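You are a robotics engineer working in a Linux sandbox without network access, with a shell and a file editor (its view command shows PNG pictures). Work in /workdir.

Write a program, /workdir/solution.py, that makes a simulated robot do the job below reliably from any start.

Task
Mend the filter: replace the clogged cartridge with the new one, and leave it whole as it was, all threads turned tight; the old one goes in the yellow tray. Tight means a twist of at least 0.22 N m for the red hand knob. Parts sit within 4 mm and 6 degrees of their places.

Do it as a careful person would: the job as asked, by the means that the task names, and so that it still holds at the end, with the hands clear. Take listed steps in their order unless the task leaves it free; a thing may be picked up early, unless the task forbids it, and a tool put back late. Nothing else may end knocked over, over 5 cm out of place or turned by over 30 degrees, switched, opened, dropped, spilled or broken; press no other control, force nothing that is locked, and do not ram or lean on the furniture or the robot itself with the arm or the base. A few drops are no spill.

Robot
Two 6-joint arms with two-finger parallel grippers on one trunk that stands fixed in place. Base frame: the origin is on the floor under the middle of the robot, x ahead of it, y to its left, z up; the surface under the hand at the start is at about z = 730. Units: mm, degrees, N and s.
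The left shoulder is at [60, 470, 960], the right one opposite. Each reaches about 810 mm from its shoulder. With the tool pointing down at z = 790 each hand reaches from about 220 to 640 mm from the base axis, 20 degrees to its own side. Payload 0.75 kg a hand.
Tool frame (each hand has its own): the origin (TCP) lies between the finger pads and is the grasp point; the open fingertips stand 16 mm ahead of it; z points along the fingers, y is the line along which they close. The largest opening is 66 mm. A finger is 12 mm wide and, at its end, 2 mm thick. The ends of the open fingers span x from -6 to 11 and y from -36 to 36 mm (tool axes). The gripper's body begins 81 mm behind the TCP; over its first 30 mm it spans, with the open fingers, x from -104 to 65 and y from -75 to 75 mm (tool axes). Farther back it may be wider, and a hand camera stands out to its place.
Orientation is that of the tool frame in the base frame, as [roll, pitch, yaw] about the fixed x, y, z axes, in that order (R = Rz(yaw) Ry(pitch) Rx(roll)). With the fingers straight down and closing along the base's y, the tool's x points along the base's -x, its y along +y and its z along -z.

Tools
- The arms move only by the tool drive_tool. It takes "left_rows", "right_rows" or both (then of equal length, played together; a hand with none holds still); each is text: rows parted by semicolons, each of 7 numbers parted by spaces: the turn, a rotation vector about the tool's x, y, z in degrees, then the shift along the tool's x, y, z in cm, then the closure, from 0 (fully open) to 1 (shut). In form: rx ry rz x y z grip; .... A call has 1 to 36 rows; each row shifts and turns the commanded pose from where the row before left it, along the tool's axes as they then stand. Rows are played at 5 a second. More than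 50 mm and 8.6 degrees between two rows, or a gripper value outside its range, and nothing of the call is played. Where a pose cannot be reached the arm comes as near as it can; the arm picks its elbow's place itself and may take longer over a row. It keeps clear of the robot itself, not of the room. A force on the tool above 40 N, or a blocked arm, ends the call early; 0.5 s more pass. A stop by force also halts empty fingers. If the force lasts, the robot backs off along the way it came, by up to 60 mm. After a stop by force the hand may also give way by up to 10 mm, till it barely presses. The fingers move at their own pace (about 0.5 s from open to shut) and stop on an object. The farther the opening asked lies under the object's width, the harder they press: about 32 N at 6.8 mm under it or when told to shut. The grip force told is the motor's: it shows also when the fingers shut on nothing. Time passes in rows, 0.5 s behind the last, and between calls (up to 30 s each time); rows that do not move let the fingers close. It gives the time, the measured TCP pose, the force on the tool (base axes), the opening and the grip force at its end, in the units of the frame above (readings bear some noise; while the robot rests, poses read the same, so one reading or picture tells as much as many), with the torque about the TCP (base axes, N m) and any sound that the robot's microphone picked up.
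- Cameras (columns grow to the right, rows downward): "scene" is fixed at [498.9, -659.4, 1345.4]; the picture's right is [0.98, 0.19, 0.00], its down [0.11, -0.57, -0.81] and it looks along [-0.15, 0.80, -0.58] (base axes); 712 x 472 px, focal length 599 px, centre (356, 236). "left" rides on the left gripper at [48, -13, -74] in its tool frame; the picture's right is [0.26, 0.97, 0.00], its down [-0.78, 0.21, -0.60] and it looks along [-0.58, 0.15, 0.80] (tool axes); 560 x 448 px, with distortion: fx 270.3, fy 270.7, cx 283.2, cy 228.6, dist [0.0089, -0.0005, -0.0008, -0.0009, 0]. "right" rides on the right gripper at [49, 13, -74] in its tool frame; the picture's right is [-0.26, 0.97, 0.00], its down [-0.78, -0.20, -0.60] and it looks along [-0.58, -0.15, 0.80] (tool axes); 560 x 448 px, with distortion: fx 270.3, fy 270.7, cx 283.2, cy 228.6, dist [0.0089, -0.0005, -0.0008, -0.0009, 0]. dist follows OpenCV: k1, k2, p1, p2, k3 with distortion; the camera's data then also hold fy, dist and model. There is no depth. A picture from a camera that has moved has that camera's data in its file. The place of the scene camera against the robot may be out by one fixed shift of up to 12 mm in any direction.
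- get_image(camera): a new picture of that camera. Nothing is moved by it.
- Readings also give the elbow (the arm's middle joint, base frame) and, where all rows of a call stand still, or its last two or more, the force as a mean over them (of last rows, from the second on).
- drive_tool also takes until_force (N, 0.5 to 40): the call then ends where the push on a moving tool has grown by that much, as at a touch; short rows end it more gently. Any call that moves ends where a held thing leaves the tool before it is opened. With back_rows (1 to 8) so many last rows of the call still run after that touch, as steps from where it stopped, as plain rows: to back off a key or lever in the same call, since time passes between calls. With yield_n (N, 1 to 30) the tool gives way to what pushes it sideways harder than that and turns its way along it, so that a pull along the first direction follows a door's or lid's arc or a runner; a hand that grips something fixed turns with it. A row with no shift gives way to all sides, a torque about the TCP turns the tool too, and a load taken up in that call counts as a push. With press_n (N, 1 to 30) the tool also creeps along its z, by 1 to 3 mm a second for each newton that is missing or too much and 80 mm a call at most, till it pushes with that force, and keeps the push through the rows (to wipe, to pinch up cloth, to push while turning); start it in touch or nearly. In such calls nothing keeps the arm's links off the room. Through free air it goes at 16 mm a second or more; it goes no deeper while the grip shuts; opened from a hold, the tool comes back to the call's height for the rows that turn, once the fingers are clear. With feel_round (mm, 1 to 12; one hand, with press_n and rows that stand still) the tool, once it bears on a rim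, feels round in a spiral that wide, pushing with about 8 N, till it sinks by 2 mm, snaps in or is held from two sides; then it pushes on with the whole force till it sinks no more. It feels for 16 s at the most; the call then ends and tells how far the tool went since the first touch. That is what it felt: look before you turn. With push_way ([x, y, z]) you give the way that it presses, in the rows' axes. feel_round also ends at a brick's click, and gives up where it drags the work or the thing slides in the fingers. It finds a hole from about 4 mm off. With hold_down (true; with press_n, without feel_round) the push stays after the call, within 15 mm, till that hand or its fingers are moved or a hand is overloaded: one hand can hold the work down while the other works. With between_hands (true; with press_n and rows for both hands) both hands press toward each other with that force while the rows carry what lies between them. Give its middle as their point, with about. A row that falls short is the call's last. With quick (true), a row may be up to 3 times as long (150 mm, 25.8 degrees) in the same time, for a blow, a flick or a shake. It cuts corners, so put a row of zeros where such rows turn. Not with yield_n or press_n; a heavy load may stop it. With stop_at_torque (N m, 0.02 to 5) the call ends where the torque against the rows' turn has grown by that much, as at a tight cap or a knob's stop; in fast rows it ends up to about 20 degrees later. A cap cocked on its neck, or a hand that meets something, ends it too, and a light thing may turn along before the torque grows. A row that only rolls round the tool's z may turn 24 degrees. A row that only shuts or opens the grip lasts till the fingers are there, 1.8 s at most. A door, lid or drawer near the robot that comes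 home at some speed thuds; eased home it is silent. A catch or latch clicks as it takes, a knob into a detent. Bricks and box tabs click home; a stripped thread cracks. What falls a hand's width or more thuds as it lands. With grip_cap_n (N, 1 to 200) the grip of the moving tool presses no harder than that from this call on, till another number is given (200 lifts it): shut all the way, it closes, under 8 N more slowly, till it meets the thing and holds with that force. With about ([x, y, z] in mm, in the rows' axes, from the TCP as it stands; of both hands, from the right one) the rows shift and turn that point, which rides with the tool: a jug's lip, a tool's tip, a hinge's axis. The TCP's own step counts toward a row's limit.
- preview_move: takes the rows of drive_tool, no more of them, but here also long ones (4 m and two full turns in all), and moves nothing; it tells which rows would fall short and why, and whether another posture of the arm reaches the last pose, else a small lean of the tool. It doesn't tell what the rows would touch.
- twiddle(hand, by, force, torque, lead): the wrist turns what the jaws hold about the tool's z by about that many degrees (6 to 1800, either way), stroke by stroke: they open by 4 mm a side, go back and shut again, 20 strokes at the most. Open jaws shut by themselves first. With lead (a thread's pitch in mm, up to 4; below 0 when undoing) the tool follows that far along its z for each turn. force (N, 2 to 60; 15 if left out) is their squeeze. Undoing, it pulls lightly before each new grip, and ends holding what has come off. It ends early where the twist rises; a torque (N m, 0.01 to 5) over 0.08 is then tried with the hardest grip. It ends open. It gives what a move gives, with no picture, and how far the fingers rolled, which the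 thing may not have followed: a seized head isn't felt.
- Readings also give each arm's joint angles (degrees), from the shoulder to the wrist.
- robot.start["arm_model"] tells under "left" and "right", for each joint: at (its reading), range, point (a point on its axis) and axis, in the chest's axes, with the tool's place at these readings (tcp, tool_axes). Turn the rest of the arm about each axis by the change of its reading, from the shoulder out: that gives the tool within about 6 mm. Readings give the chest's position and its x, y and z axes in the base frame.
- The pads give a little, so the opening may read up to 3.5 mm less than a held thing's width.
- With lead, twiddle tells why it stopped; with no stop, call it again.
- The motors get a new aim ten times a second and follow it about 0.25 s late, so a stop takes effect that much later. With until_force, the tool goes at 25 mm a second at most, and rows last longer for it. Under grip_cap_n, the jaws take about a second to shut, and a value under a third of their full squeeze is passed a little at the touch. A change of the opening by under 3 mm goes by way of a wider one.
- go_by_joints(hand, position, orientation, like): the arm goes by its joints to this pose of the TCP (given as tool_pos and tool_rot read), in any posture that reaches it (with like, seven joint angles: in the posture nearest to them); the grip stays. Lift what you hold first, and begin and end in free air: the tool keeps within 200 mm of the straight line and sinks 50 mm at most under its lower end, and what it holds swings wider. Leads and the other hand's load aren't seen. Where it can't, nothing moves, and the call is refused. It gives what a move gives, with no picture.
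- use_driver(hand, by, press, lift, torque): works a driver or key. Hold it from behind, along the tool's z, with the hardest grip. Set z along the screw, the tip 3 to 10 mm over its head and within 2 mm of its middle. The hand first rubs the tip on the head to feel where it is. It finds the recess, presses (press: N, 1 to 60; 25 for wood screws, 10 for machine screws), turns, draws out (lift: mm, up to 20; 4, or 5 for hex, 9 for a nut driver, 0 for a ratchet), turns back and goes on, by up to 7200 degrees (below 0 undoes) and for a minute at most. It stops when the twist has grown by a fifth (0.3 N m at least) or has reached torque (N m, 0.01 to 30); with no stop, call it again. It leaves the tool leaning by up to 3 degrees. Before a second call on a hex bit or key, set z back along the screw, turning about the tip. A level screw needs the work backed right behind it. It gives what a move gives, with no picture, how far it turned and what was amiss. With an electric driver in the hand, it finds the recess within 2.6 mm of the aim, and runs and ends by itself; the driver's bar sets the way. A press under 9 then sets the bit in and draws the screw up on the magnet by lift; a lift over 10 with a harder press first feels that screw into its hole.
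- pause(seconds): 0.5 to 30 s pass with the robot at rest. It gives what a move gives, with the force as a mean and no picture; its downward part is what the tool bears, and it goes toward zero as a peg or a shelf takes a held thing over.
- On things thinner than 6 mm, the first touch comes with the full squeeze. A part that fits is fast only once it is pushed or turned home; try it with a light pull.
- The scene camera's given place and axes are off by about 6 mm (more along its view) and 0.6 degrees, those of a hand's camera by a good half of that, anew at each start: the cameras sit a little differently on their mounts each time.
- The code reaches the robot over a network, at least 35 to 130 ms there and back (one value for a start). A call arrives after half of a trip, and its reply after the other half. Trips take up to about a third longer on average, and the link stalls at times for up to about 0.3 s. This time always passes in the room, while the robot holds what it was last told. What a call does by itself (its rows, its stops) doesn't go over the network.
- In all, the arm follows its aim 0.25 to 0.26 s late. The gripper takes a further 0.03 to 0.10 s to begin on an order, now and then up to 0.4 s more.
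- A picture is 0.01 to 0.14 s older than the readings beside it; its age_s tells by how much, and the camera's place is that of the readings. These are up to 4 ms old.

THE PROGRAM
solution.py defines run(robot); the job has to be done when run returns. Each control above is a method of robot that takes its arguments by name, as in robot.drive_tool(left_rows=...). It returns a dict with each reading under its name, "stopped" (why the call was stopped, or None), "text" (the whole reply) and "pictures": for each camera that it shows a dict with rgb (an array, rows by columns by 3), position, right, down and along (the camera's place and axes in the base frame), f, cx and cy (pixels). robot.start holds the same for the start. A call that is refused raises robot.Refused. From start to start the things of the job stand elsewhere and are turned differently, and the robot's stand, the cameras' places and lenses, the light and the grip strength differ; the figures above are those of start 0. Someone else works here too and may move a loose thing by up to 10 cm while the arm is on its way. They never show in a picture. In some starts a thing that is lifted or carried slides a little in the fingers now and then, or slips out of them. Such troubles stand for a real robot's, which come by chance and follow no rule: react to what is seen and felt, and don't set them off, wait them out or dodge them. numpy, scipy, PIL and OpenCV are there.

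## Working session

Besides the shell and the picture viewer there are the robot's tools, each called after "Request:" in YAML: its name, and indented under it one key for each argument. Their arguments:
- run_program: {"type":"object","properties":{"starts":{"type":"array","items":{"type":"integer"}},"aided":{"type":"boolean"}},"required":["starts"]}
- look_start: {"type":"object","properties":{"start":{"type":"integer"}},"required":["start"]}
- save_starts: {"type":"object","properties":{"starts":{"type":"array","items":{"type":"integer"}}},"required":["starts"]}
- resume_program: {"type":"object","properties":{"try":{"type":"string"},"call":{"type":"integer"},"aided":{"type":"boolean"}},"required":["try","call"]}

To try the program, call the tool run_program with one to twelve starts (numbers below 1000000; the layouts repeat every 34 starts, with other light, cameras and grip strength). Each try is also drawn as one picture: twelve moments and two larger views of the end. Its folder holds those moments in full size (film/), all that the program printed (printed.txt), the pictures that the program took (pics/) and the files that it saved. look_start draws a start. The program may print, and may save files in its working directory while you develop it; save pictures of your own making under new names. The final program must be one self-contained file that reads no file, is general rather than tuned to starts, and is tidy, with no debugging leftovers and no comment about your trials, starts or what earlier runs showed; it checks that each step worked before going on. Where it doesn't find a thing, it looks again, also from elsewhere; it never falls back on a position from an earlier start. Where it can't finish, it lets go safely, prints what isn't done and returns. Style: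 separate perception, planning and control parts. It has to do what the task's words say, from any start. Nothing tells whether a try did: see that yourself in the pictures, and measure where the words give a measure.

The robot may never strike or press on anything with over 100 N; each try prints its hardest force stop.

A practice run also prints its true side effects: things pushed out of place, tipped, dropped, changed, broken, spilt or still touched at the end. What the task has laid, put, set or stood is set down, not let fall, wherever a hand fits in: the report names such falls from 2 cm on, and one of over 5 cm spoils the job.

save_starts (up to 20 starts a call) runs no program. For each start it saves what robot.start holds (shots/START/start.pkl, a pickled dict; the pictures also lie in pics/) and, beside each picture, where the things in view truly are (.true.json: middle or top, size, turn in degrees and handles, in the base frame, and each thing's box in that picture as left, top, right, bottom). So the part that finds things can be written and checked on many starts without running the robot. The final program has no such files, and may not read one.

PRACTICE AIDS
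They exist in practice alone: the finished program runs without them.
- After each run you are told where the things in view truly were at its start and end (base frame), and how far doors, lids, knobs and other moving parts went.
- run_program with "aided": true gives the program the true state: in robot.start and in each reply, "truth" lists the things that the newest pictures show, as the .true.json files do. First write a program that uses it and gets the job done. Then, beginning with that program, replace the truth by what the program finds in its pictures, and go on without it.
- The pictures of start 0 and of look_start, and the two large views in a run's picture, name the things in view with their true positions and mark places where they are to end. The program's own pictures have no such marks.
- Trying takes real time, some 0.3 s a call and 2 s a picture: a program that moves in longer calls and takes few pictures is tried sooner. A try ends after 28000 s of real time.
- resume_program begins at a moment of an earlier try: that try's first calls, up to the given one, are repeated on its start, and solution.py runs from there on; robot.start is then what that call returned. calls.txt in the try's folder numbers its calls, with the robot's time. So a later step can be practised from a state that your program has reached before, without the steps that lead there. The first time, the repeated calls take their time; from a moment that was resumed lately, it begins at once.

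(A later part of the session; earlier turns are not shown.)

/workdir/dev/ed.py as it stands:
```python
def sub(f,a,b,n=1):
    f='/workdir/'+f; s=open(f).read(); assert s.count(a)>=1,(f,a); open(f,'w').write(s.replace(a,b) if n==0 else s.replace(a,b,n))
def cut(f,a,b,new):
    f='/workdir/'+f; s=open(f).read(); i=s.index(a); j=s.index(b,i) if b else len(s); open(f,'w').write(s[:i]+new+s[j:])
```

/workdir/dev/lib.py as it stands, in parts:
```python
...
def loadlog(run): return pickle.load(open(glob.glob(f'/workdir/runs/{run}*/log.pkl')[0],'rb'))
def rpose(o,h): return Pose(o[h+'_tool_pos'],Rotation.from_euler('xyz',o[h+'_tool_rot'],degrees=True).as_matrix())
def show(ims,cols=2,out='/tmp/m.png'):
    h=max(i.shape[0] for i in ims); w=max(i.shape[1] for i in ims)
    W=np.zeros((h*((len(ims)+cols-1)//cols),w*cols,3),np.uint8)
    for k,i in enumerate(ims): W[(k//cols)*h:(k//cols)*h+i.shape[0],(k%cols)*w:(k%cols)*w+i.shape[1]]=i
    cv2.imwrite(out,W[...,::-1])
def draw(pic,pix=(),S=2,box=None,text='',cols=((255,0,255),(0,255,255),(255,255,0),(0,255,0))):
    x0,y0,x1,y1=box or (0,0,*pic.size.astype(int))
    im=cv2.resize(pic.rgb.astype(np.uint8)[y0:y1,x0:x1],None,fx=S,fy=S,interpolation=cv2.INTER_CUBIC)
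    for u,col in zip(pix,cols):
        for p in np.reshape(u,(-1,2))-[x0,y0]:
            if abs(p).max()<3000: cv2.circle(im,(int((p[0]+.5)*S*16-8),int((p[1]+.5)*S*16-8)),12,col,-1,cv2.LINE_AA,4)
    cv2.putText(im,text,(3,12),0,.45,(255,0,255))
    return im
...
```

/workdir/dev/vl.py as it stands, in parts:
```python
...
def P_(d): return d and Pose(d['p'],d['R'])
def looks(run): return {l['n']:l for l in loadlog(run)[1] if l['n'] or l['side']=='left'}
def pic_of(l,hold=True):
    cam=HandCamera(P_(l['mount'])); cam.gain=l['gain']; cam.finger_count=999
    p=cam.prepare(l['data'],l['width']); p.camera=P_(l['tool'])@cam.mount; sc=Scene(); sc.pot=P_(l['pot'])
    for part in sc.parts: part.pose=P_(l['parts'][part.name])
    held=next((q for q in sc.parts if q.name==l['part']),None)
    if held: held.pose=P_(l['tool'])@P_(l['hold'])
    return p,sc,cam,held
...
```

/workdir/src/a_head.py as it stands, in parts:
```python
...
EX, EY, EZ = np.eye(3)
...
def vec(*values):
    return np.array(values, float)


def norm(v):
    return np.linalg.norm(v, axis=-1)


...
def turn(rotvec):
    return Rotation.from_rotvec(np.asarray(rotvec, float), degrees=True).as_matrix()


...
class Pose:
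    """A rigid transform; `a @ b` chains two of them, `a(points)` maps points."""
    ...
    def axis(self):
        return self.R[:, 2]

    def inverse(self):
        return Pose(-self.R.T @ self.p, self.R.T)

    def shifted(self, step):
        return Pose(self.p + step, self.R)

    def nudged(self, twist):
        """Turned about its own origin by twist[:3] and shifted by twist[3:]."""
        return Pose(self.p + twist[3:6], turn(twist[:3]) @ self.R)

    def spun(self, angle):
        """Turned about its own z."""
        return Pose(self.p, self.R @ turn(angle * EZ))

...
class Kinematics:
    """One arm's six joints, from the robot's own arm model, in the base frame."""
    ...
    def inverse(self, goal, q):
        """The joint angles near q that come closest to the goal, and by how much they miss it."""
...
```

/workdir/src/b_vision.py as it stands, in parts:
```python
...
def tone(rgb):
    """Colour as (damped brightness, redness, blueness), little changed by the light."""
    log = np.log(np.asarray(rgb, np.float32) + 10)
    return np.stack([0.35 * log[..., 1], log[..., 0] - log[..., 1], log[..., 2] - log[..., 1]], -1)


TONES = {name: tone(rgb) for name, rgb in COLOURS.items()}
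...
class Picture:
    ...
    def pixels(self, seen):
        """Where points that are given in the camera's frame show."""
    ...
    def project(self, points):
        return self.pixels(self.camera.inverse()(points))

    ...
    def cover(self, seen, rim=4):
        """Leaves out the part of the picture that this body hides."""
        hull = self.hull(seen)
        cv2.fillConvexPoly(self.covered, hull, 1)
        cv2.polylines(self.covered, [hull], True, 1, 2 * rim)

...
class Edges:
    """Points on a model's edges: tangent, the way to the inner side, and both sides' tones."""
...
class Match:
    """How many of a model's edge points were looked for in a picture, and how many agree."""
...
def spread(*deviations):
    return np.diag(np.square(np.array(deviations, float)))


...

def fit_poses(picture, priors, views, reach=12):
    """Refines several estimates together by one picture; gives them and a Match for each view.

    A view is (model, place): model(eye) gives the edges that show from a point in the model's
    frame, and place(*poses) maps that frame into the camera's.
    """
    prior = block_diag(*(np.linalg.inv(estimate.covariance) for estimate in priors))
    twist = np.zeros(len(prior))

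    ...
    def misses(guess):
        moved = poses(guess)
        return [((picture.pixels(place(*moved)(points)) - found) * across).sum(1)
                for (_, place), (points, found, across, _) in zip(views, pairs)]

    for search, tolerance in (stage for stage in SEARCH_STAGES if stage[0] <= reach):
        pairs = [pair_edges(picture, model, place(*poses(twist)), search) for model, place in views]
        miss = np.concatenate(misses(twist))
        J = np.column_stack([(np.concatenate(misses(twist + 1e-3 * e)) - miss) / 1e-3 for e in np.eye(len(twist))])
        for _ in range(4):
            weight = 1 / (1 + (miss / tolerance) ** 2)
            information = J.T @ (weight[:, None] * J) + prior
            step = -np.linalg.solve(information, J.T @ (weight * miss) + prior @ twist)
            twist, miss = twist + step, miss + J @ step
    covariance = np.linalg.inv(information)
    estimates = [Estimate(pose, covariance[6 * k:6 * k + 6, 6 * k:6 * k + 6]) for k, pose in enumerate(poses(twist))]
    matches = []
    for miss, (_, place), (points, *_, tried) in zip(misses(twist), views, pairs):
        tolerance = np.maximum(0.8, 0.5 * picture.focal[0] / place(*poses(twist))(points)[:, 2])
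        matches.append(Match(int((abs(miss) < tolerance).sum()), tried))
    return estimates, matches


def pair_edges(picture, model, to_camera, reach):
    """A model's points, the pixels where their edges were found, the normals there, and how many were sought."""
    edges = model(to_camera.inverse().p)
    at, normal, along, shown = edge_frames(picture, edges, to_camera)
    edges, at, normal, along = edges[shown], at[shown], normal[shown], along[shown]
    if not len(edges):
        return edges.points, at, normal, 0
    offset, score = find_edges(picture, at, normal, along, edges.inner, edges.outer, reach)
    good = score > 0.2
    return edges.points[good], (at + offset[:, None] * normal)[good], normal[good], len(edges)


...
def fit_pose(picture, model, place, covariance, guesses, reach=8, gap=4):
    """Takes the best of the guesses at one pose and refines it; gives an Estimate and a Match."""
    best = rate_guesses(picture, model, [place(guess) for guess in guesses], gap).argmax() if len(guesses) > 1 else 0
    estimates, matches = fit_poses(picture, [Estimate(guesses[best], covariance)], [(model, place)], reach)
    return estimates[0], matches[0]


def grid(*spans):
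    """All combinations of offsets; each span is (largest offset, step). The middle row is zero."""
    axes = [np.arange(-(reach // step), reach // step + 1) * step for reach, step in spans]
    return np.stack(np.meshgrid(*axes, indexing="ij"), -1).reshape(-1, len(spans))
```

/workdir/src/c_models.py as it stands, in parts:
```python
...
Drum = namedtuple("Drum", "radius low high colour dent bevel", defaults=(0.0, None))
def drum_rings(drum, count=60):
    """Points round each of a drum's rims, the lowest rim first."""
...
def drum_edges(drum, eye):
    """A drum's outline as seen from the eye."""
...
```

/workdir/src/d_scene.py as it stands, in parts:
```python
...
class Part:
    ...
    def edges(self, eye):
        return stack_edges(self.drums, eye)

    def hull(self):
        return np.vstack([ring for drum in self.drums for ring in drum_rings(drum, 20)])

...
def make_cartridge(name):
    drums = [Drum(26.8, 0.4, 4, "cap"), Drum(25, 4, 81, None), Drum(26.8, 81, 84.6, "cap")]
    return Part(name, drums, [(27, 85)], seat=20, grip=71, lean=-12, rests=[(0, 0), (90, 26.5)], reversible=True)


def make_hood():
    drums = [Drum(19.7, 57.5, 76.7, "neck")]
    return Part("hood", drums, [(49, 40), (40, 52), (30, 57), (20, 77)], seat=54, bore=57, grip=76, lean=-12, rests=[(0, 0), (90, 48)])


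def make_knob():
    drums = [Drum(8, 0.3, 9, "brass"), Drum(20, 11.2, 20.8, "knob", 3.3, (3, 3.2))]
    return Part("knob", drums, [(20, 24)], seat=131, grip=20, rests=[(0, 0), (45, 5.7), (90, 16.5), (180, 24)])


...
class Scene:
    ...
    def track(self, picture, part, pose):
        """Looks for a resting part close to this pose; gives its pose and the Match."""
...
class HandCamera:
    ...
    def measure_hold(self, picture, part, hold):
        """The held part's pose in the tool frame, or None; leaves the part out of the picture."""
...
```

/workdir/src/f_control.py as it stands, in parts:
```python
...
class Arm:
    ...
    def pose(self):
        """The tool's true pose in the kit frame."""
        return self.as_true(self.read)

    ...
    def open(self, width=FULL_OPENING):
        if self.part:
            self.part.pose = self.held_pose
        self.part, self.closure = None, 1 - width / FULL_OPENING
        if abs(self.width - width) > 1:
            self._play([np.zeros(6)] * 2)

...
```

View /tmp/m.png

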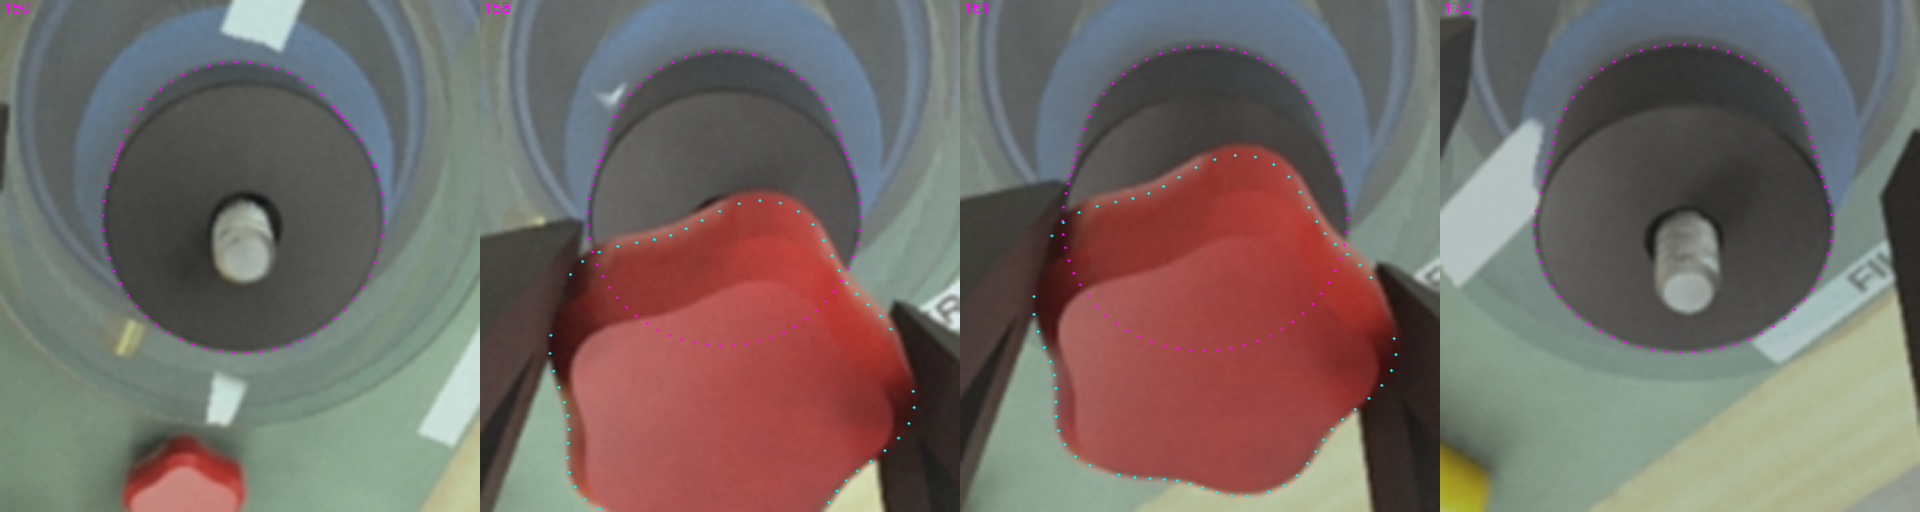

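```bash
cd /workdir && cat > /tmp/j.py <<'E'
exec(open('/workdir/dev/lib.py').read())
# commanded pose from rows, relative to the checkpoint's aim
log,_=loadlog('009'); st=log[0][2]; K=Kinematics(st,'left')
full=log[:95]+loadlog('010')[0][1:]
c=rpose(st,'left'); qp=up=K.rest
for i,(n,k,o) in enumerate(full):
    if n!='drive_tool' or 'left_rows' not in k: continue
    us=[]
    for r in k['left_rows'].split(';'):
        r=np.array(r.split(),float); c=c@Pose(r[3:6]*10,turn(r[:3])); us.append(c)
    q,_=K.inverse(rpose(o,'left'),np.array(o['left_joint angles'])[K.joints]); u,_=K.inverse(c,q)
    if len(us)==4 and i>9:
        up2=K.inverse(us[2],q)[0]
        print(i,'push-q0',(up2-qp)[:5],'dq',(q-qp)[:5],'push-q',(up2-q)[:5],'rest-q',(u-q)[:5])
    qp,up=q,u
E
python3 /tmp/j.py
```

```text
10 push-q0 [-0.06 -1.25  0.83  0.05  0.32] dq [ 0.03  0.    0.38 -0.19  0.17] push-q [-0.09 -1.26  0.44  0.24  0.15] rest-q [-0.09 -1.25  0.44  0.32 -0.04]
11 push-q0 [-0.27 -2.56  1.6   0.55 -1.63] dq [-0.17 -0.34  0.88  0.14 -1.06] push-q [-0.09 -2.22  0.72  0.41 -0.57] rest-q [-0.   -1.18  0.41  0.34 -0.28]
12 push-q0 [-0.   -1.18  0.41  0.7  -0.79] dq [-0.    0.01 -0.04  0.08 -0.04] push-q [-0.   -1.19  0.45  0.61 -0.75] rest-q [-0.   -1.19  0.45  0.54 -0.47]
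17 push-q0 [ 0.24  0.03 -0.1  -0.18  0.27] dq [ 0.24  0.01 -0.03 -0.48  0.18] push-q [ 0.    0.02 -0.07  0.3   0.09] rest-q [-0.07 -1.05  0.22  0.42 -0.23]
23 push-q0 [-0.21  0.22 -0.82  0.35  0.9 ] dq [ 0.01 -0.02 -0.38  0.01  0.54] push-q [-0.22  0.25 -0.44  0.34  0.35] rest-q [-0.16 -0.84 -0.09  0.34 -0.01]
24 push-q0 [-0.16 -0.84 -0.09  0.04 -0.92] dq [-0.08  0.06 -0.12  0.08 -0.6 ] push-q [-0.08 -0.9   0.03 -0.04 -0.32] rest-q [-0.08 -0.9   0.03  0.07  0.1 ]
25 push-q0 [-0.08 -0.9   0.03 -0.05  0.77] dq [ 0.05 -0.01  0.02 -0.22  0.6 ] push-q [-0.13 -0.88  0.01  0.17  0.17] rest-q [-0.13 -0.88  0.01  0.34 -0.19]
31 push-q0 [-0.14 -0.8  -0.01  0.64  0.56] dq [ 0.01 -0.02  0.04  0.04  0.08] push-q [-0.15 -0.78 -0.05  0.6   0.49] rest-q [-0.15 -0.78 -0.05  0.44  0.15]
42 push-q0 [-0.09 -0.67  0.27  0.66  0.77] dq [ 0.03  0.02 -0.03  0.2   0.8 ] push-q [-0.11 -0.68  0.3   0.46 -0.03] rest-q [-0.11 -0.68  0.3   0.27 -0.42]
43 push-q0 [-0.11 -0.68  0.3   0.   -0.88] dq [-0.02 -0.02  0.02 -0.19 -0.47] push-q [-0.1  -0.67  0.28  0.19 -0.41] rest-q [-0.1  -0.67  0.28  0.36 -0.1 ]
49 push-q0 [-0.03 -0.5   0.17  0.41 -0.9 ] dq [-0.01  0.04 -0.05  0.14 -0.79] push-q [-0.02 -0.54  0.22  0.27 -0.12] rest-q [-0.02 -0.54  0.22  0.27  0.18]
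50 push-q0 [-0.02 -0.54  0.22  0.05  0.61] dq [ 0.01 -0.02  0.07 -0.03  0.17] push-q [-0.03 -0.53  0.15  0.08  0.44] rest-q [-0.03 -0.53  0.15  0.24  0.21]
53 push-q0 [-0.13 -2.72  0.24  0.42 -0.01] dq [ 0.02 -0.01  0.02  0.   -0.02] push-q [-0.15 -2.71  0.22  0.42  0.01] rest-q [-0.15 -2.71  0.22  0.42  0.01]
58 push-q0 [-0.14 -0.96  0.17  0.58  0.71] dq [ 0.04 -0.09  0.1   0.19  0.48] push-q [-0.18 -0.87  0.08  0.39  0.23] rest-q [-0.18 -0.87  0.08  0.21 -0.04]
61 push-q0 [-0.1  -2.72  0.32  0.31 -0.25] dq [-0.02 -0.63  0.21  0.04 -0.11] push-q [-0.07 -2.1   0.11  0.27 -0.15] rest-q [-0.07 -2.1   0.11  0.27 -0.15]
73 push-q0 [-0.07 -0.83  0.24 -0.33 -0.42] dq [ 0.02  0.05 -0.12 -0.76  0.01] push-q [-0.09 -0.89  0.35  0.43 -0.43] rest-q [-0.09 -0.89  0.35  0.64 -0.43]
86 push-q0 [ 0.02  0.44  0.54 -0.62  0.29] dq [-0.01  0.02  0.26 -0.74  0.13] push-q [0.03 0.41 0.28 0.12 0.16] rest-q [-0.03 -0.7  -0.06  0.26 -0.1 ]
115 push-q0 [ 0.28 -3.43  2.49  0.48 -1.61] dq [ 0.05 -0.46  2.01  0.24 -1.26] push-q [ 0.23 -2.97  0.49  0.24 -0.36] rest-q [ 0.12 -2.06  0.12  0.24  0.  ]
116 push-q0 [ 0.28 -3.38 -0.45 -0.09  0.51] dq [ 0.1  -0.64 -0.74 -0.41  1.01] push-q [ 0.19 -2.75  0.29  0.33 -0.49] rest-q [ 0.06 -1.72  0.52  0.54 -0.73]
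123 push-q0 [-0.15 -0.96  0.31 -0.02 -0.08] dq [-0.04  0.06 -0.08 -0.46  0.07] push-q [-0.11 -1.01  0.4   0.45 -0.15] rest-q [-0.11 -1.01  0.4   0.5  -0.2 ]
124 push-q0 [-0.11 -1.01  0.4   0.69 -0.06] dq [ 0.    0.   -0.    0.1   0.04] push-q [-0.12 -1.02  0.4   0.59 -0.09] rest-q [-0.12 -1.02  0.4   0.56 -0.15]
125 push-q0 [-0.12 -1.02  0.4   0.69 -0.06] dq [-0.05 -0.03  0.05  0.11  0.03] push-q [-0.07 -0.99  0.35  0.58 -0.08] rest-q [-0.07 -0.99  0.35  0.51 -0.15]
126 push-q0 [-0.07 -0.99  0.35  0.7  -0.15] dq [-0.04 -0.05  0.08  0.5  -0.05] push-q [-0.03 -0.94  0.28  0.2  -0.1 ] rest-q [-0.03 -0.94  0.28  0.13 -0.1 ]
127 push-q0 [-0.03 -0.94  0.28  0.02 -0.27] dq [ 0.01 -0.03  0.06 -0.02 -0.05] push-q [-0.04 -0.91  0.21  0.04 -0.22] rest-q [-0.04 -0.91  0.21  0.07 -0.16]
128 push-q0 [-0.04 -0.91  0.21 -0.13 -0.3 ] dq [-0.02  0.04 -0.02  0.   -0.02] push-q [-0.03 -0.95  0.23 -0.14 -0.28] rest-q [-0.03 -0.95  0.23 -0.06 -0.21]
138 push-q0 [ 0.1  -1.41  0.52  1.24  0.34] dq [-0.01  0.02 -0.1   0.35  0.28] push-q [ 0.11 -1.43  0.61  0.89  0.05] rest-q [ 0.11 -1.43  0.61  0.73 -0.11]
145 push-q0 [-0.01 -1.17  0.34 -0.07 -0.7 ] dq [ 0.02 -0.01  0.02 -0.37 -0.37] push-q [-0.03 -1.16  0.32  0.3  -0.33] rest-q [-0.03 -1.16  0.32  0.46 -0.14]
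159 push-q0 [-0.32  0.71  1.47  0.98 -1.99] dq [-0.14  0.51  1.22  0.48 -1.85] push-q [-0.18  0.2   0.25  0.5  -0.14] rest-q [-0.15 -0.8  -0.25  0.31  0.14]
161 push-q0 [-0.15 -2.11 -0.5  -0.12 -0.55] dq [-0.06 -0.06 -0.01 -0.38 -0.47] push-q [-0.09 -2.05 -0.48  0.26 -0.08] rest-q [-0.09 -1.04 -0.1   0.45  0.14]
162 push-q0 [ 0.06 -2.19 -0.6   0.68  0.4 ] dq [-0.02 -0.03 -0.42  0.15  0.3 ] push-q [ 0.08 -2.16 -0.18  0.53  0.1 ] rest-q [ 0.02 -1.1   0.24  0.37 -0.08]
163 push-q0 [ 0.02 -1.1   0.24  0.75  0.3 ] dq [ 0.   -0.03  0.06  0.11  0.32] push-q [ 0.02 -1.07  0.18  0.64 -0.02] rest-q [ 0.02 -1.07  0.18  0.48 -0.18]
164 push-q0 [ 0.02 -1.07  0.18  0.71 -0.46] dq [ 0.    0.01 -0.07  0.1   0.09] push-q [ 0.02 -1.08  0.25  0.61 -0.55] rest-q [ 0.02 -1.08  0.26  0.43 -0.42]
165 push-q0 [ 0.02 -1.08  0.26  0.43 -0.67] dq [-0.02 -0.03 -0.    0.05 -0.47] push-q [ 0.04 -1.05  0.26  0.38 -0.19] rest-q [ 0.04 -1.05  0.26  0.38  0.  ]
166 push-q0 [ 0.04 -1.05  0.26  0.38  0.27] dq [ 0.02  0.05 -0.08  0.04  0.26] push-q [ 0.02 -1.1   0.34  0.34  0.01] rest-q [ 0.02 -1.1   0.34  0.34 -0.13]
169 push-q0 [-0.32 -2.68  0.7   0.15 -0.31] dq [-0.16 -0.52  0.19 -0.25 -0.12] push-q [-0.16 -2.16  0.51  0.4  -0.19] rest-q [-0.16 -2.16  0.51  0.4  -0.19]
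```

```bash
cd /workdir && cat > /tmp/k5.py <<'E'
exec(open('/workdir/dev/vl.py').read().split("if __name__")[0])
from scipy.optimize import least_squares
# neck: radius and low rim, with the true height
items=[]
for run,ns in (('010',(135,137,150)),('011',(172,)),('009',(70,72,81)),('008',(62,64,76))):
    L=looks(run)
    for n in ns:
        l=L[n]; p,sc,cam,held=pic_of(l); T=vec(*l['truth']['filter hood']['centre'])-l['P']; T[2]=l['truth']['filter hood']['foot_top_z'][0]
        items.append((p,Pose(T)))
def bundle(items,make,x,wz=2.,wxy=.3,show=True,rounds=4):
    poses=[i[1] for i in items]
    for it in range(rounds):
        D=make(x); obs=[]
        for k,(p,pose0) in enumerate(items):
            model=lambda eye: (lambda e: e[np.array([norm(np.vstack(drum_rings(D))-q).min()<1e-6 for q in e.points])])(drum_edges(D,eye))
            if it==0:
                est,m=fit_pose(p,model,p.camera.inverse().__matmul__,spread(.2,.2,10,6,6,1),[poses[k].shifted((*s,0)) for s in grid((4,2),(4,2))],8,3); poses[k]=est.pose
            pts,found,normal,tried=pair_edges(p,model,p.camera.inverse()@poses[k],3)
            R=np.vstack(drum_rings(D)); obs.append((p,np.array([norm(R-q).argmin() for q in pts]),found,normal))
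        m=len(x)
        def res(v):
            R=np.vstack(drum_rings(make(v[:m]))); out=[]
            for k,(p,idx,found,normal) in enumerate(obs):
                q=poses[k].nudged(np.r_[0,0,v[m+4*k:m+4+4*k]])
                out.append(((p.project(q(R[idx]))-found)*normal).sum(1)); out+=[(q.p-items[k][1].p)*vec(wxy,wxy,wz)*.2]*25; out.append(v[m+4*k:m+4*k+1]*.01)
            return np.concatenate(out)
        r=least_squares(res,np.r_[x,np.zeros(4*len(obs))],loss='cauchy',f_scale=.6); x=r.x[:m]
        poses=[poses[k].nudged(np.r_[0,0,r.x[m+4*k:m+4+4*k]]) for k in range(len(obs))]
    print(x, np.array([q.p-i[1].p for q,i in zip(poses,items)]).T,sep='\n')
    return x,poses,obs
if __name__=='__main__':
    bundle(items,lambda x:Drum(x[0],x[1],77,'neck'),vec(20,57))
    items=[]
    for run,ns in (('010',(97,99,108,112,114,133)),('009',(83,85,94,110))):
        L=looks(run)
        for n in ns:
            l=L[n]; p,sc,cam,held=pic_of(l); t=l['truth']['clogged cartridge' if n<95 else 'new cartridge']; T=vec(*t['centre'])-l['P']; T[2]=t['foot_top_z'][0]
            items.append((p,Pose(T)))
    print(t)
    bundle(items,lambda x:Drum(x[0],x[1],85,'cap'),vec(27,81))
E
python3 /tmp/k5.py
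```

```text
[19.98 57.77]
[[-0.71 -0.49 -1.12 -0.39 -0.63 -0.72 -0.39 -0.53  0.24 -0.29]
 [ 0.63  0.49 -0.02  0.81 -0.31 -0.08  0.36 -0.02  0.29  0.61]
 [ 0.02  0.04  0.01 -0.02 -0.   -0.    0.01  0.01 -0.    0.  ]]
{'name': 'new cartridge', 'centre': [464.0, 1.0, 784.0], 'size': [54.0, 54.0, 85.0], 'yaw': 167.0, 'tilt': 0, 'foot_top_z': [742.0, 827.0]}
[26.93 80.14]
[[ 0.22  0.13  0.29 -0.41  0.36 -0.67 -1.   -0.8  -0.31  0.04]
 [ 0.07  0.26  0.41 -0.93  0.05  0.26 -0.41 -0.26 -0.63 -1.31]
 [-0.   -0.01 -0.   -0.    0.    0.    0.    0.01  0.    0.  ]]
```

```bash
cd /workdir && python3 - <<'E'
exec(open('/workdir/dev/ed.py').read())
sub('src/d_scene.py','[Drum(26.8, 0.4, 4, "cap"), Drum(25, 4, 81, None), Drum(26.8, 81, 84.6, "cap")]','[Drum(27, 0, 4.5, "cap"), Drum(25, 4.5, 80.5, None), Drum(27, 80.5, 85, "cap")]')
sub('src/d_scene.py','Drum(19.7, 57.5, 76.7, "neck")','Drum(20, 57.7, 77, "neck")')
E
cat > /tmp/k6.py <<'E'
__name__='x'; exec(open('/tmp/k5.py').read())
items=[]
Z=dict(zip((9,16,22,30,36,41,48,57),873+vec(0,0,304,628,952,1276,1600,1925)/360*1.25))
L=looks('009')
for n,z in Z.items():
    l=L[n]; p,sc,cam,held=pic_of(l); t=l['truth']['red hand knob']
    p0=p.covered.copy(); p.cover((p.camera.inverse()@sc.knob.pose)(sc.knob.hull()))
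    est,m=fit_pose(p,sc.hood.edges,p.camera.inverse().__matmul__,spread(.01,.01,10,6,6,.3),[Pose(796*EZ)],5,3); p.covered=p0
    print(n,est.pose.p,m.count,m.tried, sc.track(p,sc.knob,sc.knob.pose)[0].p-(0,0,z))
    items.append((p,Pose((*est.pose.p[:2],z)).spun(t['yaw']+90)))
x,poses,obs=bundle(items,lambda x:Drum(x[0],x[1],x[2],'knob',x[3],(x[4],24-x[2])),vec(20,10,20.8,3.3,3),2,1)
ims=[]
for k in (0,2,5,7):
    p,q=items[k]; D=Drum(20,10,20.5,'knob',3.3,(3.2,3.5))
    c=p.project(q(16*EZ)[None])[0].astype(int); box=(c[0]-70,c[1]-70,c[0]+70,c[1]+65)
    ims.append(draw(p,[p.project(q(r)) for r in drum_rings(D,120)],S=5,box=box))
show(ims,2)
E
python3 /tmp/k6.py
```

```text
9 [ -0.75   0.22 795.95] 35 35 [-0.39  0.54 -0.03]
16 [ -0.59   0.11 795.96] 35 35 [-0.94  0.04  0.11]
22 [ -0.79   0.12 795.97] 36 38 [-1.22  0.1  -0.08]
30 [ -0.61   0.13 795.95] 36 37 [-1.06  0.13  0.02]
36 [ -0.75   0.16 795.95] 37 38 [-1.29  0.11 -0.22]
41 [ -0.71   0.13 795.95] 38 39 [-1.32  0.17 -0.36]
48 [ -0.69   0.08 795.95] 38 39 [-1.01  0.07  0.09]
57 [ -0.75   0.24 795.95] 37 39 [-1.25  0.22 -0.2 ]
[19.87 12.   21.34  3.29  2.61]
[[ 0.   -0.01 -0.05 -0.07 -0.06 -0.09 -0.03 -0.07]
 [ 0.2   0.09 -0.05  0.01 -0.08  0.02 -0.06  0.  ]
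 [ 0.03  0.16 -0.02  0.06 -0.05 -0.1   0.08 -0.08]]
```

View /tmp/m.png

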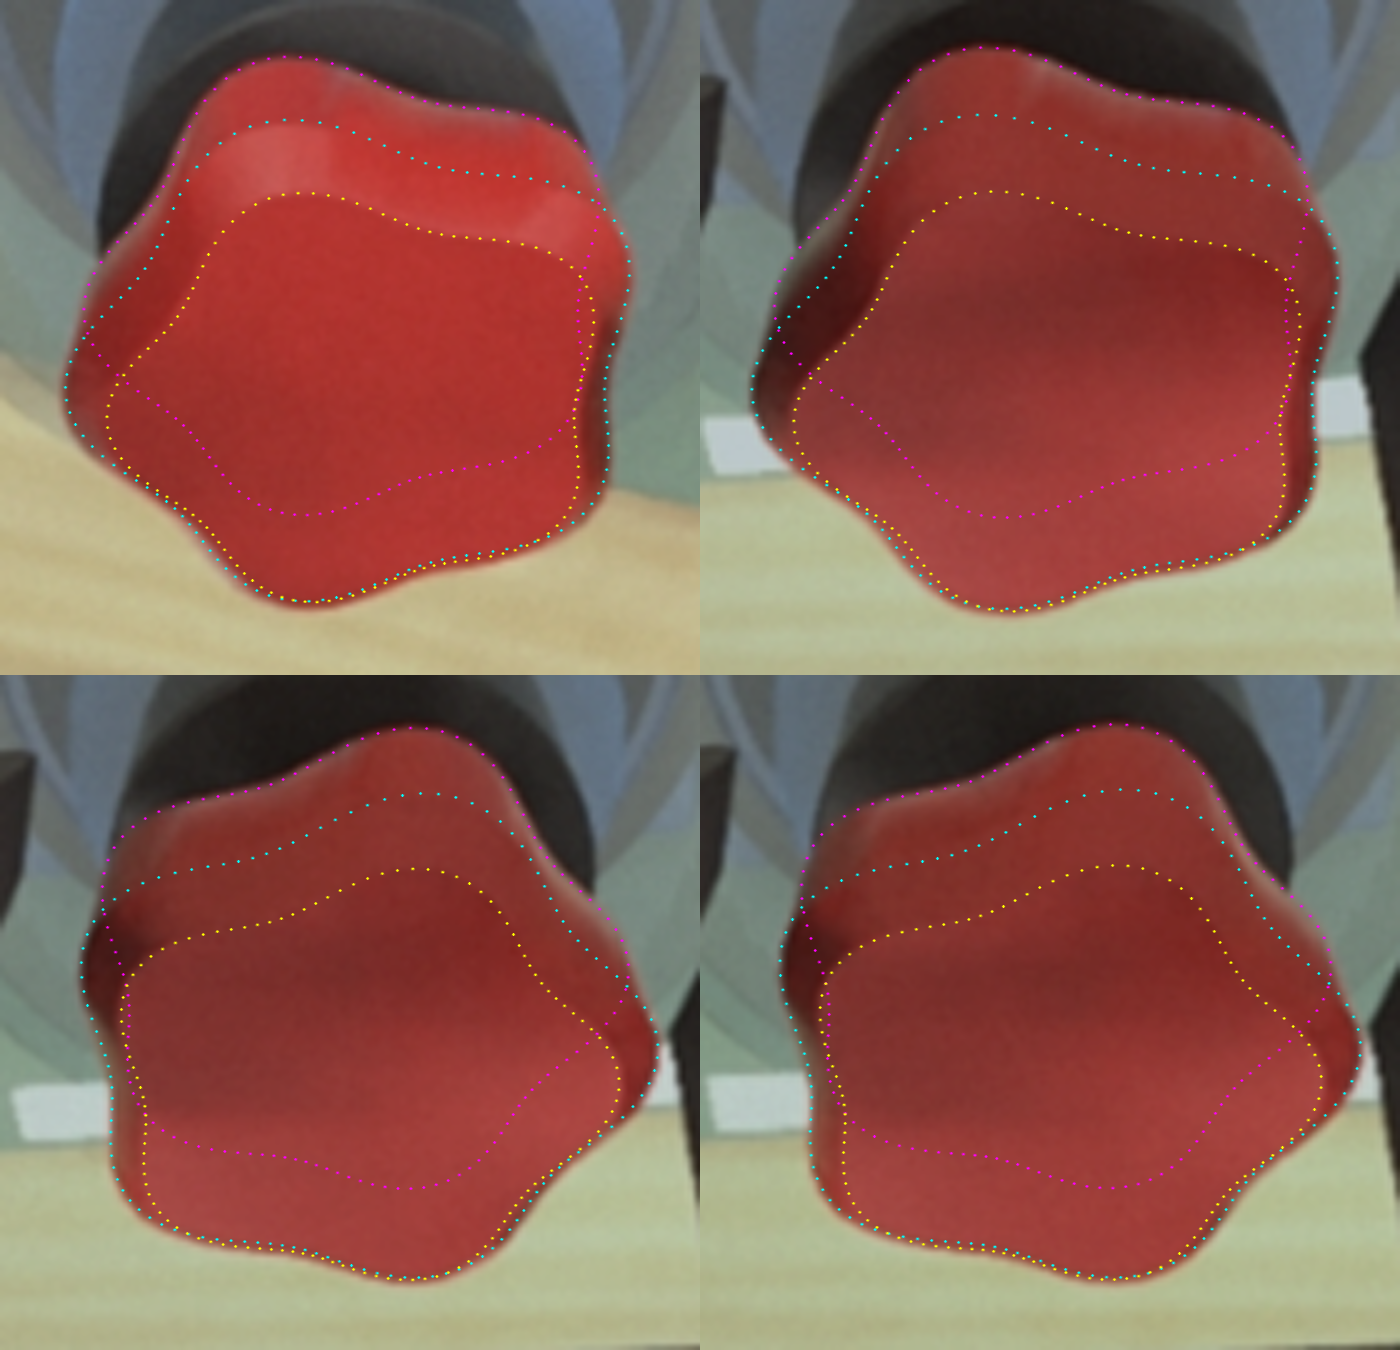

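```bash
cd /workdir && python3 - <<'E'
exec(open('/workdir/dev/ed.py').read())
sub('src/d_scene.py','Drum(20, 11.2, 20.8, "knob", 3.3, (3, 3.2))','Drum(20, 10, 21, "knob", 3.25, (3, 3))')
sub('src/b_vision.py','''def fit_poses(picture''','''GLARE = 0.15        # the weight of an outline that is found too far in, where glare hides a glossy part's rim

Pairs = namedtuple("Pairs", "points found normals glossy tried")


def fit_poses(picture''')
sub('src/b_vision.py','''        return [((picture.pixels(place(*moved)(points)) - found) * across).sum(1)
                for (_, place), (points, found, across, _) in zip(views, pairs)]
''','''        return [((picture.pixels(place(*moved)(pair.points)) - pair.found) * pair.normals).sum(1)
                for (_, place), pair in zip(views, pairs)]
''')
sub('src/b_vision.py','''        for _ in range(4):
            weight = 1 / (1 + (miss / tolerance) ** 2)
''','''        glossy = np.concatenate([pair.glossy for pair in pairs])
        for _ in range(4):
            weight = np.where(glossy & (miss > 0.3), GLARE, 1) / (1 + (miss / tolerance) ** 2)
''')
sub('src/b_vision.py','''    for miss, (_, place), (points, *_, tried) in zip(misses(twist), views, pairs):
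        tolerance = np.maximum(0.8, 0.5 * picture.focal[0] / place(*poses(twist))(points)[:, 2])
        matches.append(Match(int((abs(miss) < tolerance).sum()), tried))
''','''    for miss, (_, place), pair in zip(misses(twist), views, pairs):
        tolerance = np.maximum(0.8, 0.5 * picture.focal[0] / place(*poses(twist))(pair.points)[:, 2])
        matches.append(Match(int((abs(miss - 0.5 * tolerance * pair.glossy) < tolerance).sum()), pair.tried))
''')
sub('src/b_vision.py','''        return edges.points, at, normal, 0
''','''        return Pairs(edges.points, at, normal, np.zeros(0, bool), 0)
''')
sub('src/b_vision.py','''    return edges.points[good], (at + offset[:, None] * normal)[good], normal[good], len(edges)
''','''    glossy = (edges.inner == TONES["knob"]).all(1)
    return Pairs(edges.points[good], (at + offset[:, None] * normal)[good], normal[good], glossy[good], len(edges))
''')
E
cat > /tmp/k7.py <<'E'
exec(open('/workdir/dev/vl.py').read().split("if __name__")[0])
Z=dict(zip((9,16,22,30,36,41,48,57),873+vec(0,0,304,628,952,1276,1600,1925)/360*1.25))
for run,ns in (('009',list(Z)),('008',(10,15,21,27,32,38,47)),('010',(158,160)),('011',(159,161,164,167)),('009',(64,)),('008',(55,))):
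  L=looks(run)
  for n in ns:
    l=L[n]; p,sc,cam,held=pic_of(l); t=l['truth']['red hand knob']; tool=P_(l['tool']); T=vec(*t['centre'])-l['P']-12*EZ
    if held:
        h=cam.measure_hold(p,held,P_(l['hold'])); s=f"hold {h and h(20*EZ)} tilt {h and np.degrees(h.axis[:2])} true {t['tilt']}"; k=tool@(h or P_(l['hold']))
    else:
        k,m=sc.track(p,sc.knob,sc.knob.pose); s=f"{m.count}/{m.tried}"; p.cover((p.camera.inverse()@k)(sc.knob.hull())); T=vec(0,0,Z[n] if run=='009' else T[2])
    est,m=fit_pose(p,sc.hood.edges,p.camera.inverse().__matmul__,spread(.01,.01,10,6,6,.5),[Pose(796*EZ)],8,3)
    d=k(12*EZ)-T-12*EZ-(est.pose.p-796*EZ)
    print(run,n,'neck',est.pose.p,m.count,m.tried,'knob-neck err in tool',tool.R.T@d,s)
E
python3 /tmp/k7.py
```

```text
009 9 neck [ -0.73   0.22 795.87] 35 35 knob-neck err in tool [ 0.23 -0.16 -0.86] 53/60
009 16 neck [ -0.61   0.12 795.89] 35 35 knob-neck err in tool [ 0.2  -0.05 -0.63] 43/57
009 22 neck [ -0.81   0.13 795.9 ] 35 37 knob-neck err in tool [ 0.08 -0.01 -0.3 ] 48/60
009 30 neck [ -0.64   0.14 795.84] 37 38 knob-neck err in tool [ 0.12  0.04 -0.51] 44/57
009 36 neck [ -0.77   0.16 795.89] 36 37 knob-neck err in tool [ 0.02  0.02 -0.24] 51/60
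009 41 neck [ -0.72   0.13 795.86] 37 38 knob-neck err in tool [ 0.14  0.04 -0.38] 41/58
009 48 neck [ -0.71   0.08 795.88] 37 37 knob-neck err in tool [ 0.05 -0.02 -0.39] 50/60
009 57 neck [ -0.76   0.24 795.87] 36 38 knob-neck err in tool [ 0.1   0.06 -0.3 ] 44/58
008 10 neck [  0.57   1.92 795.9 ] 36 36 knob-neck err in tool [ 0.28 -0.29 -0.98] 45/57
008 15 neck [  0.51   1.58 795.98] 34 36 knob-neck err in tool [ 0.13 -0.23 -0.98] 52/60
008 21 neck [  0.38   1.53 795.93] 36 37 knob-neck err in tool [ 0.26 -0.27 -1.4 ] 43/57
008 27 neck [  0.38   1.61 796.  ] 36 37 knob-neck err in tool [ 0.13 -0.24 -1.24] 48/60
008 32 neck [  0.56   1.58 795.88] 38 38 knob-neck err in tool [ 0.2  -0.29 -1.43] 42/58
008 38 neck [  0.6    1.53 796.  ] 37 38 knob-neck err in tool [ 0.17 -0.26 -0.79] 49/60
008 47 neck [  0.42   1.56 795.98] 38 39 knob-neck err in tool [ 0.23 -0.28 -0.8 ] 48/58
010 158 neck [ -1.25  -0.35 796.01] 41 44 knob-neck err in tool [-0.1  -0.93 -1.25] hold [-0.35  0.04 -0.54] tilt [-0.31 -0.26] true 0
010 160 neck [ -1.29  -0.27 795.91] 38 41 knob-neck err in tool [-0.8  -1.31 -0.87] hold [-0.38  0.05 -0.48] tilt [-0.15 -0.49] true 0
011 159 neck [ -1.31  -0.39 796.  ] 43 44 knob-neck err in tool [-0.89 -0.46 -1.24] hold [-0.12  0.19  0.86] tilt [-0.04  0.17] true 2
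011 161 neck [ -1.42  -0.12 795.93] 36 38 knob-neck err in tool [-1.13 -0.73 -1.58] hold [-0.12  0.17  0.82] tilt [-0.29  0.23] true 1
011 164 neck [  0.   0. 796.] 0 0 knob-neck err in tool [-0.49  0.01 -2.67] hold [ 0.54  0.46 -1.  ] tilt [ 2.07 -0.22] true 12
011 167 neck [ -0.31   0.54 795.96] 10 10 knob-neck err in tool [ 1.13 -0.02 -2.21] hold [ 1.19  0.27 -1.8 ] tilt [ 3.57 -0.26] true 16
009 64 neck [  0.   0. 796.] 0 0 knob-neck err in tool [-0.51 -0.67 -1.4 ] hold [ 1.81 -0.02 -0.97] tilt [0.12 0.33] true 1
008 55 neck [  0.   0. 796.] 0 0 knob-neck err in tool [-2.9  -0.42  0.86] hold [ 0.85 -0.04 -0.08] tilt [0.49 0.54] true 0
```

```bash
cd /workdir && cat > /tmp/k8.py <<'E'
exec(open('/workdir/dev/vl.py').read().split("if __name__")[0])
ims=[]
TONES['steel']=tone((170,170,165))
for run,ns in (('010',(150,)),('011',(172,)),('009',(70,72)),('008',(62,64))):
  L=looks(run)
  for n in ns:
    l=L[n]; p,sc,cam,held=pic_of(l)
    q,m=sc.track(p,sc.hood,sc.hood.pose)
    D=Drum(3.9,78,87.2,'steel',0,(0.8,0.8))
    def model(eye):
        e=drum_edges(D,eye); e=e[e.points[:,2]>79]; return Edges(e.points,e.tangents,e.inward,'steel','neck')
    est,m2=fit_pose(p,model,p.camera.inverse().__matmul__,spread(.01,.01,.1,1,1,.1),[q],3,2)
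    print(run,n,q.p,m.count,m.tried,'stud',est.pose.p-q.p,m2.count,m2.tried,'pot',sc.pot.p)
    c=p.project(q(84*EZ)[None])[0].astype(int); box=(c[0]-20,c[1]-22,c[0]+20,c[1]+20); s=est.pose
    ims.append(draw(p,[p.project(s(model(s.inverse()(p.camera.p)).points)),p.project(q(drum_rings(Drum(5,77,77,'neck'),30)[0]))],S=8,box=box,text=str(n)))
show(ims,6)
E
python3 /tmp/k8.py
```

```text
010 150 [ -1.19  -0.95 795.68] 70 72 stud [0.39 0.89 0.  ] 40 44 pot [ -1.07   0.22 742.  ]
011 172 [ -0.47   0.9  795.81] 72 72 stud [-0.62 -0.01  0.  ] 37 43 pot [ -0.35   0.33 742.  ]
009 70 [ -0.73  -0.27 795.66] 72 72 stud [ 0.28 -0.23 -0.  ] 38 44 pot [  0.4   -0.97 742.  ]
009 72 [ -0.85  -0.   795.64] 72 72 stud [ 0.06 -0.07  0.  ] 35 44 pot [  0.4   -0.97 742.  ]
008 62 [ -0.57   0.04 795.74] 59 61 stud [ 0.13 -0.45 -0.  ] 33 45 pot [ -0.01  -0.29 742.  ]
008 64 [  0.13   0.42 795.58] 71 72 stud [-0.16 -0.09  0.  ] 31 44 pot [ -0.01  -0.29 742.  ]
```

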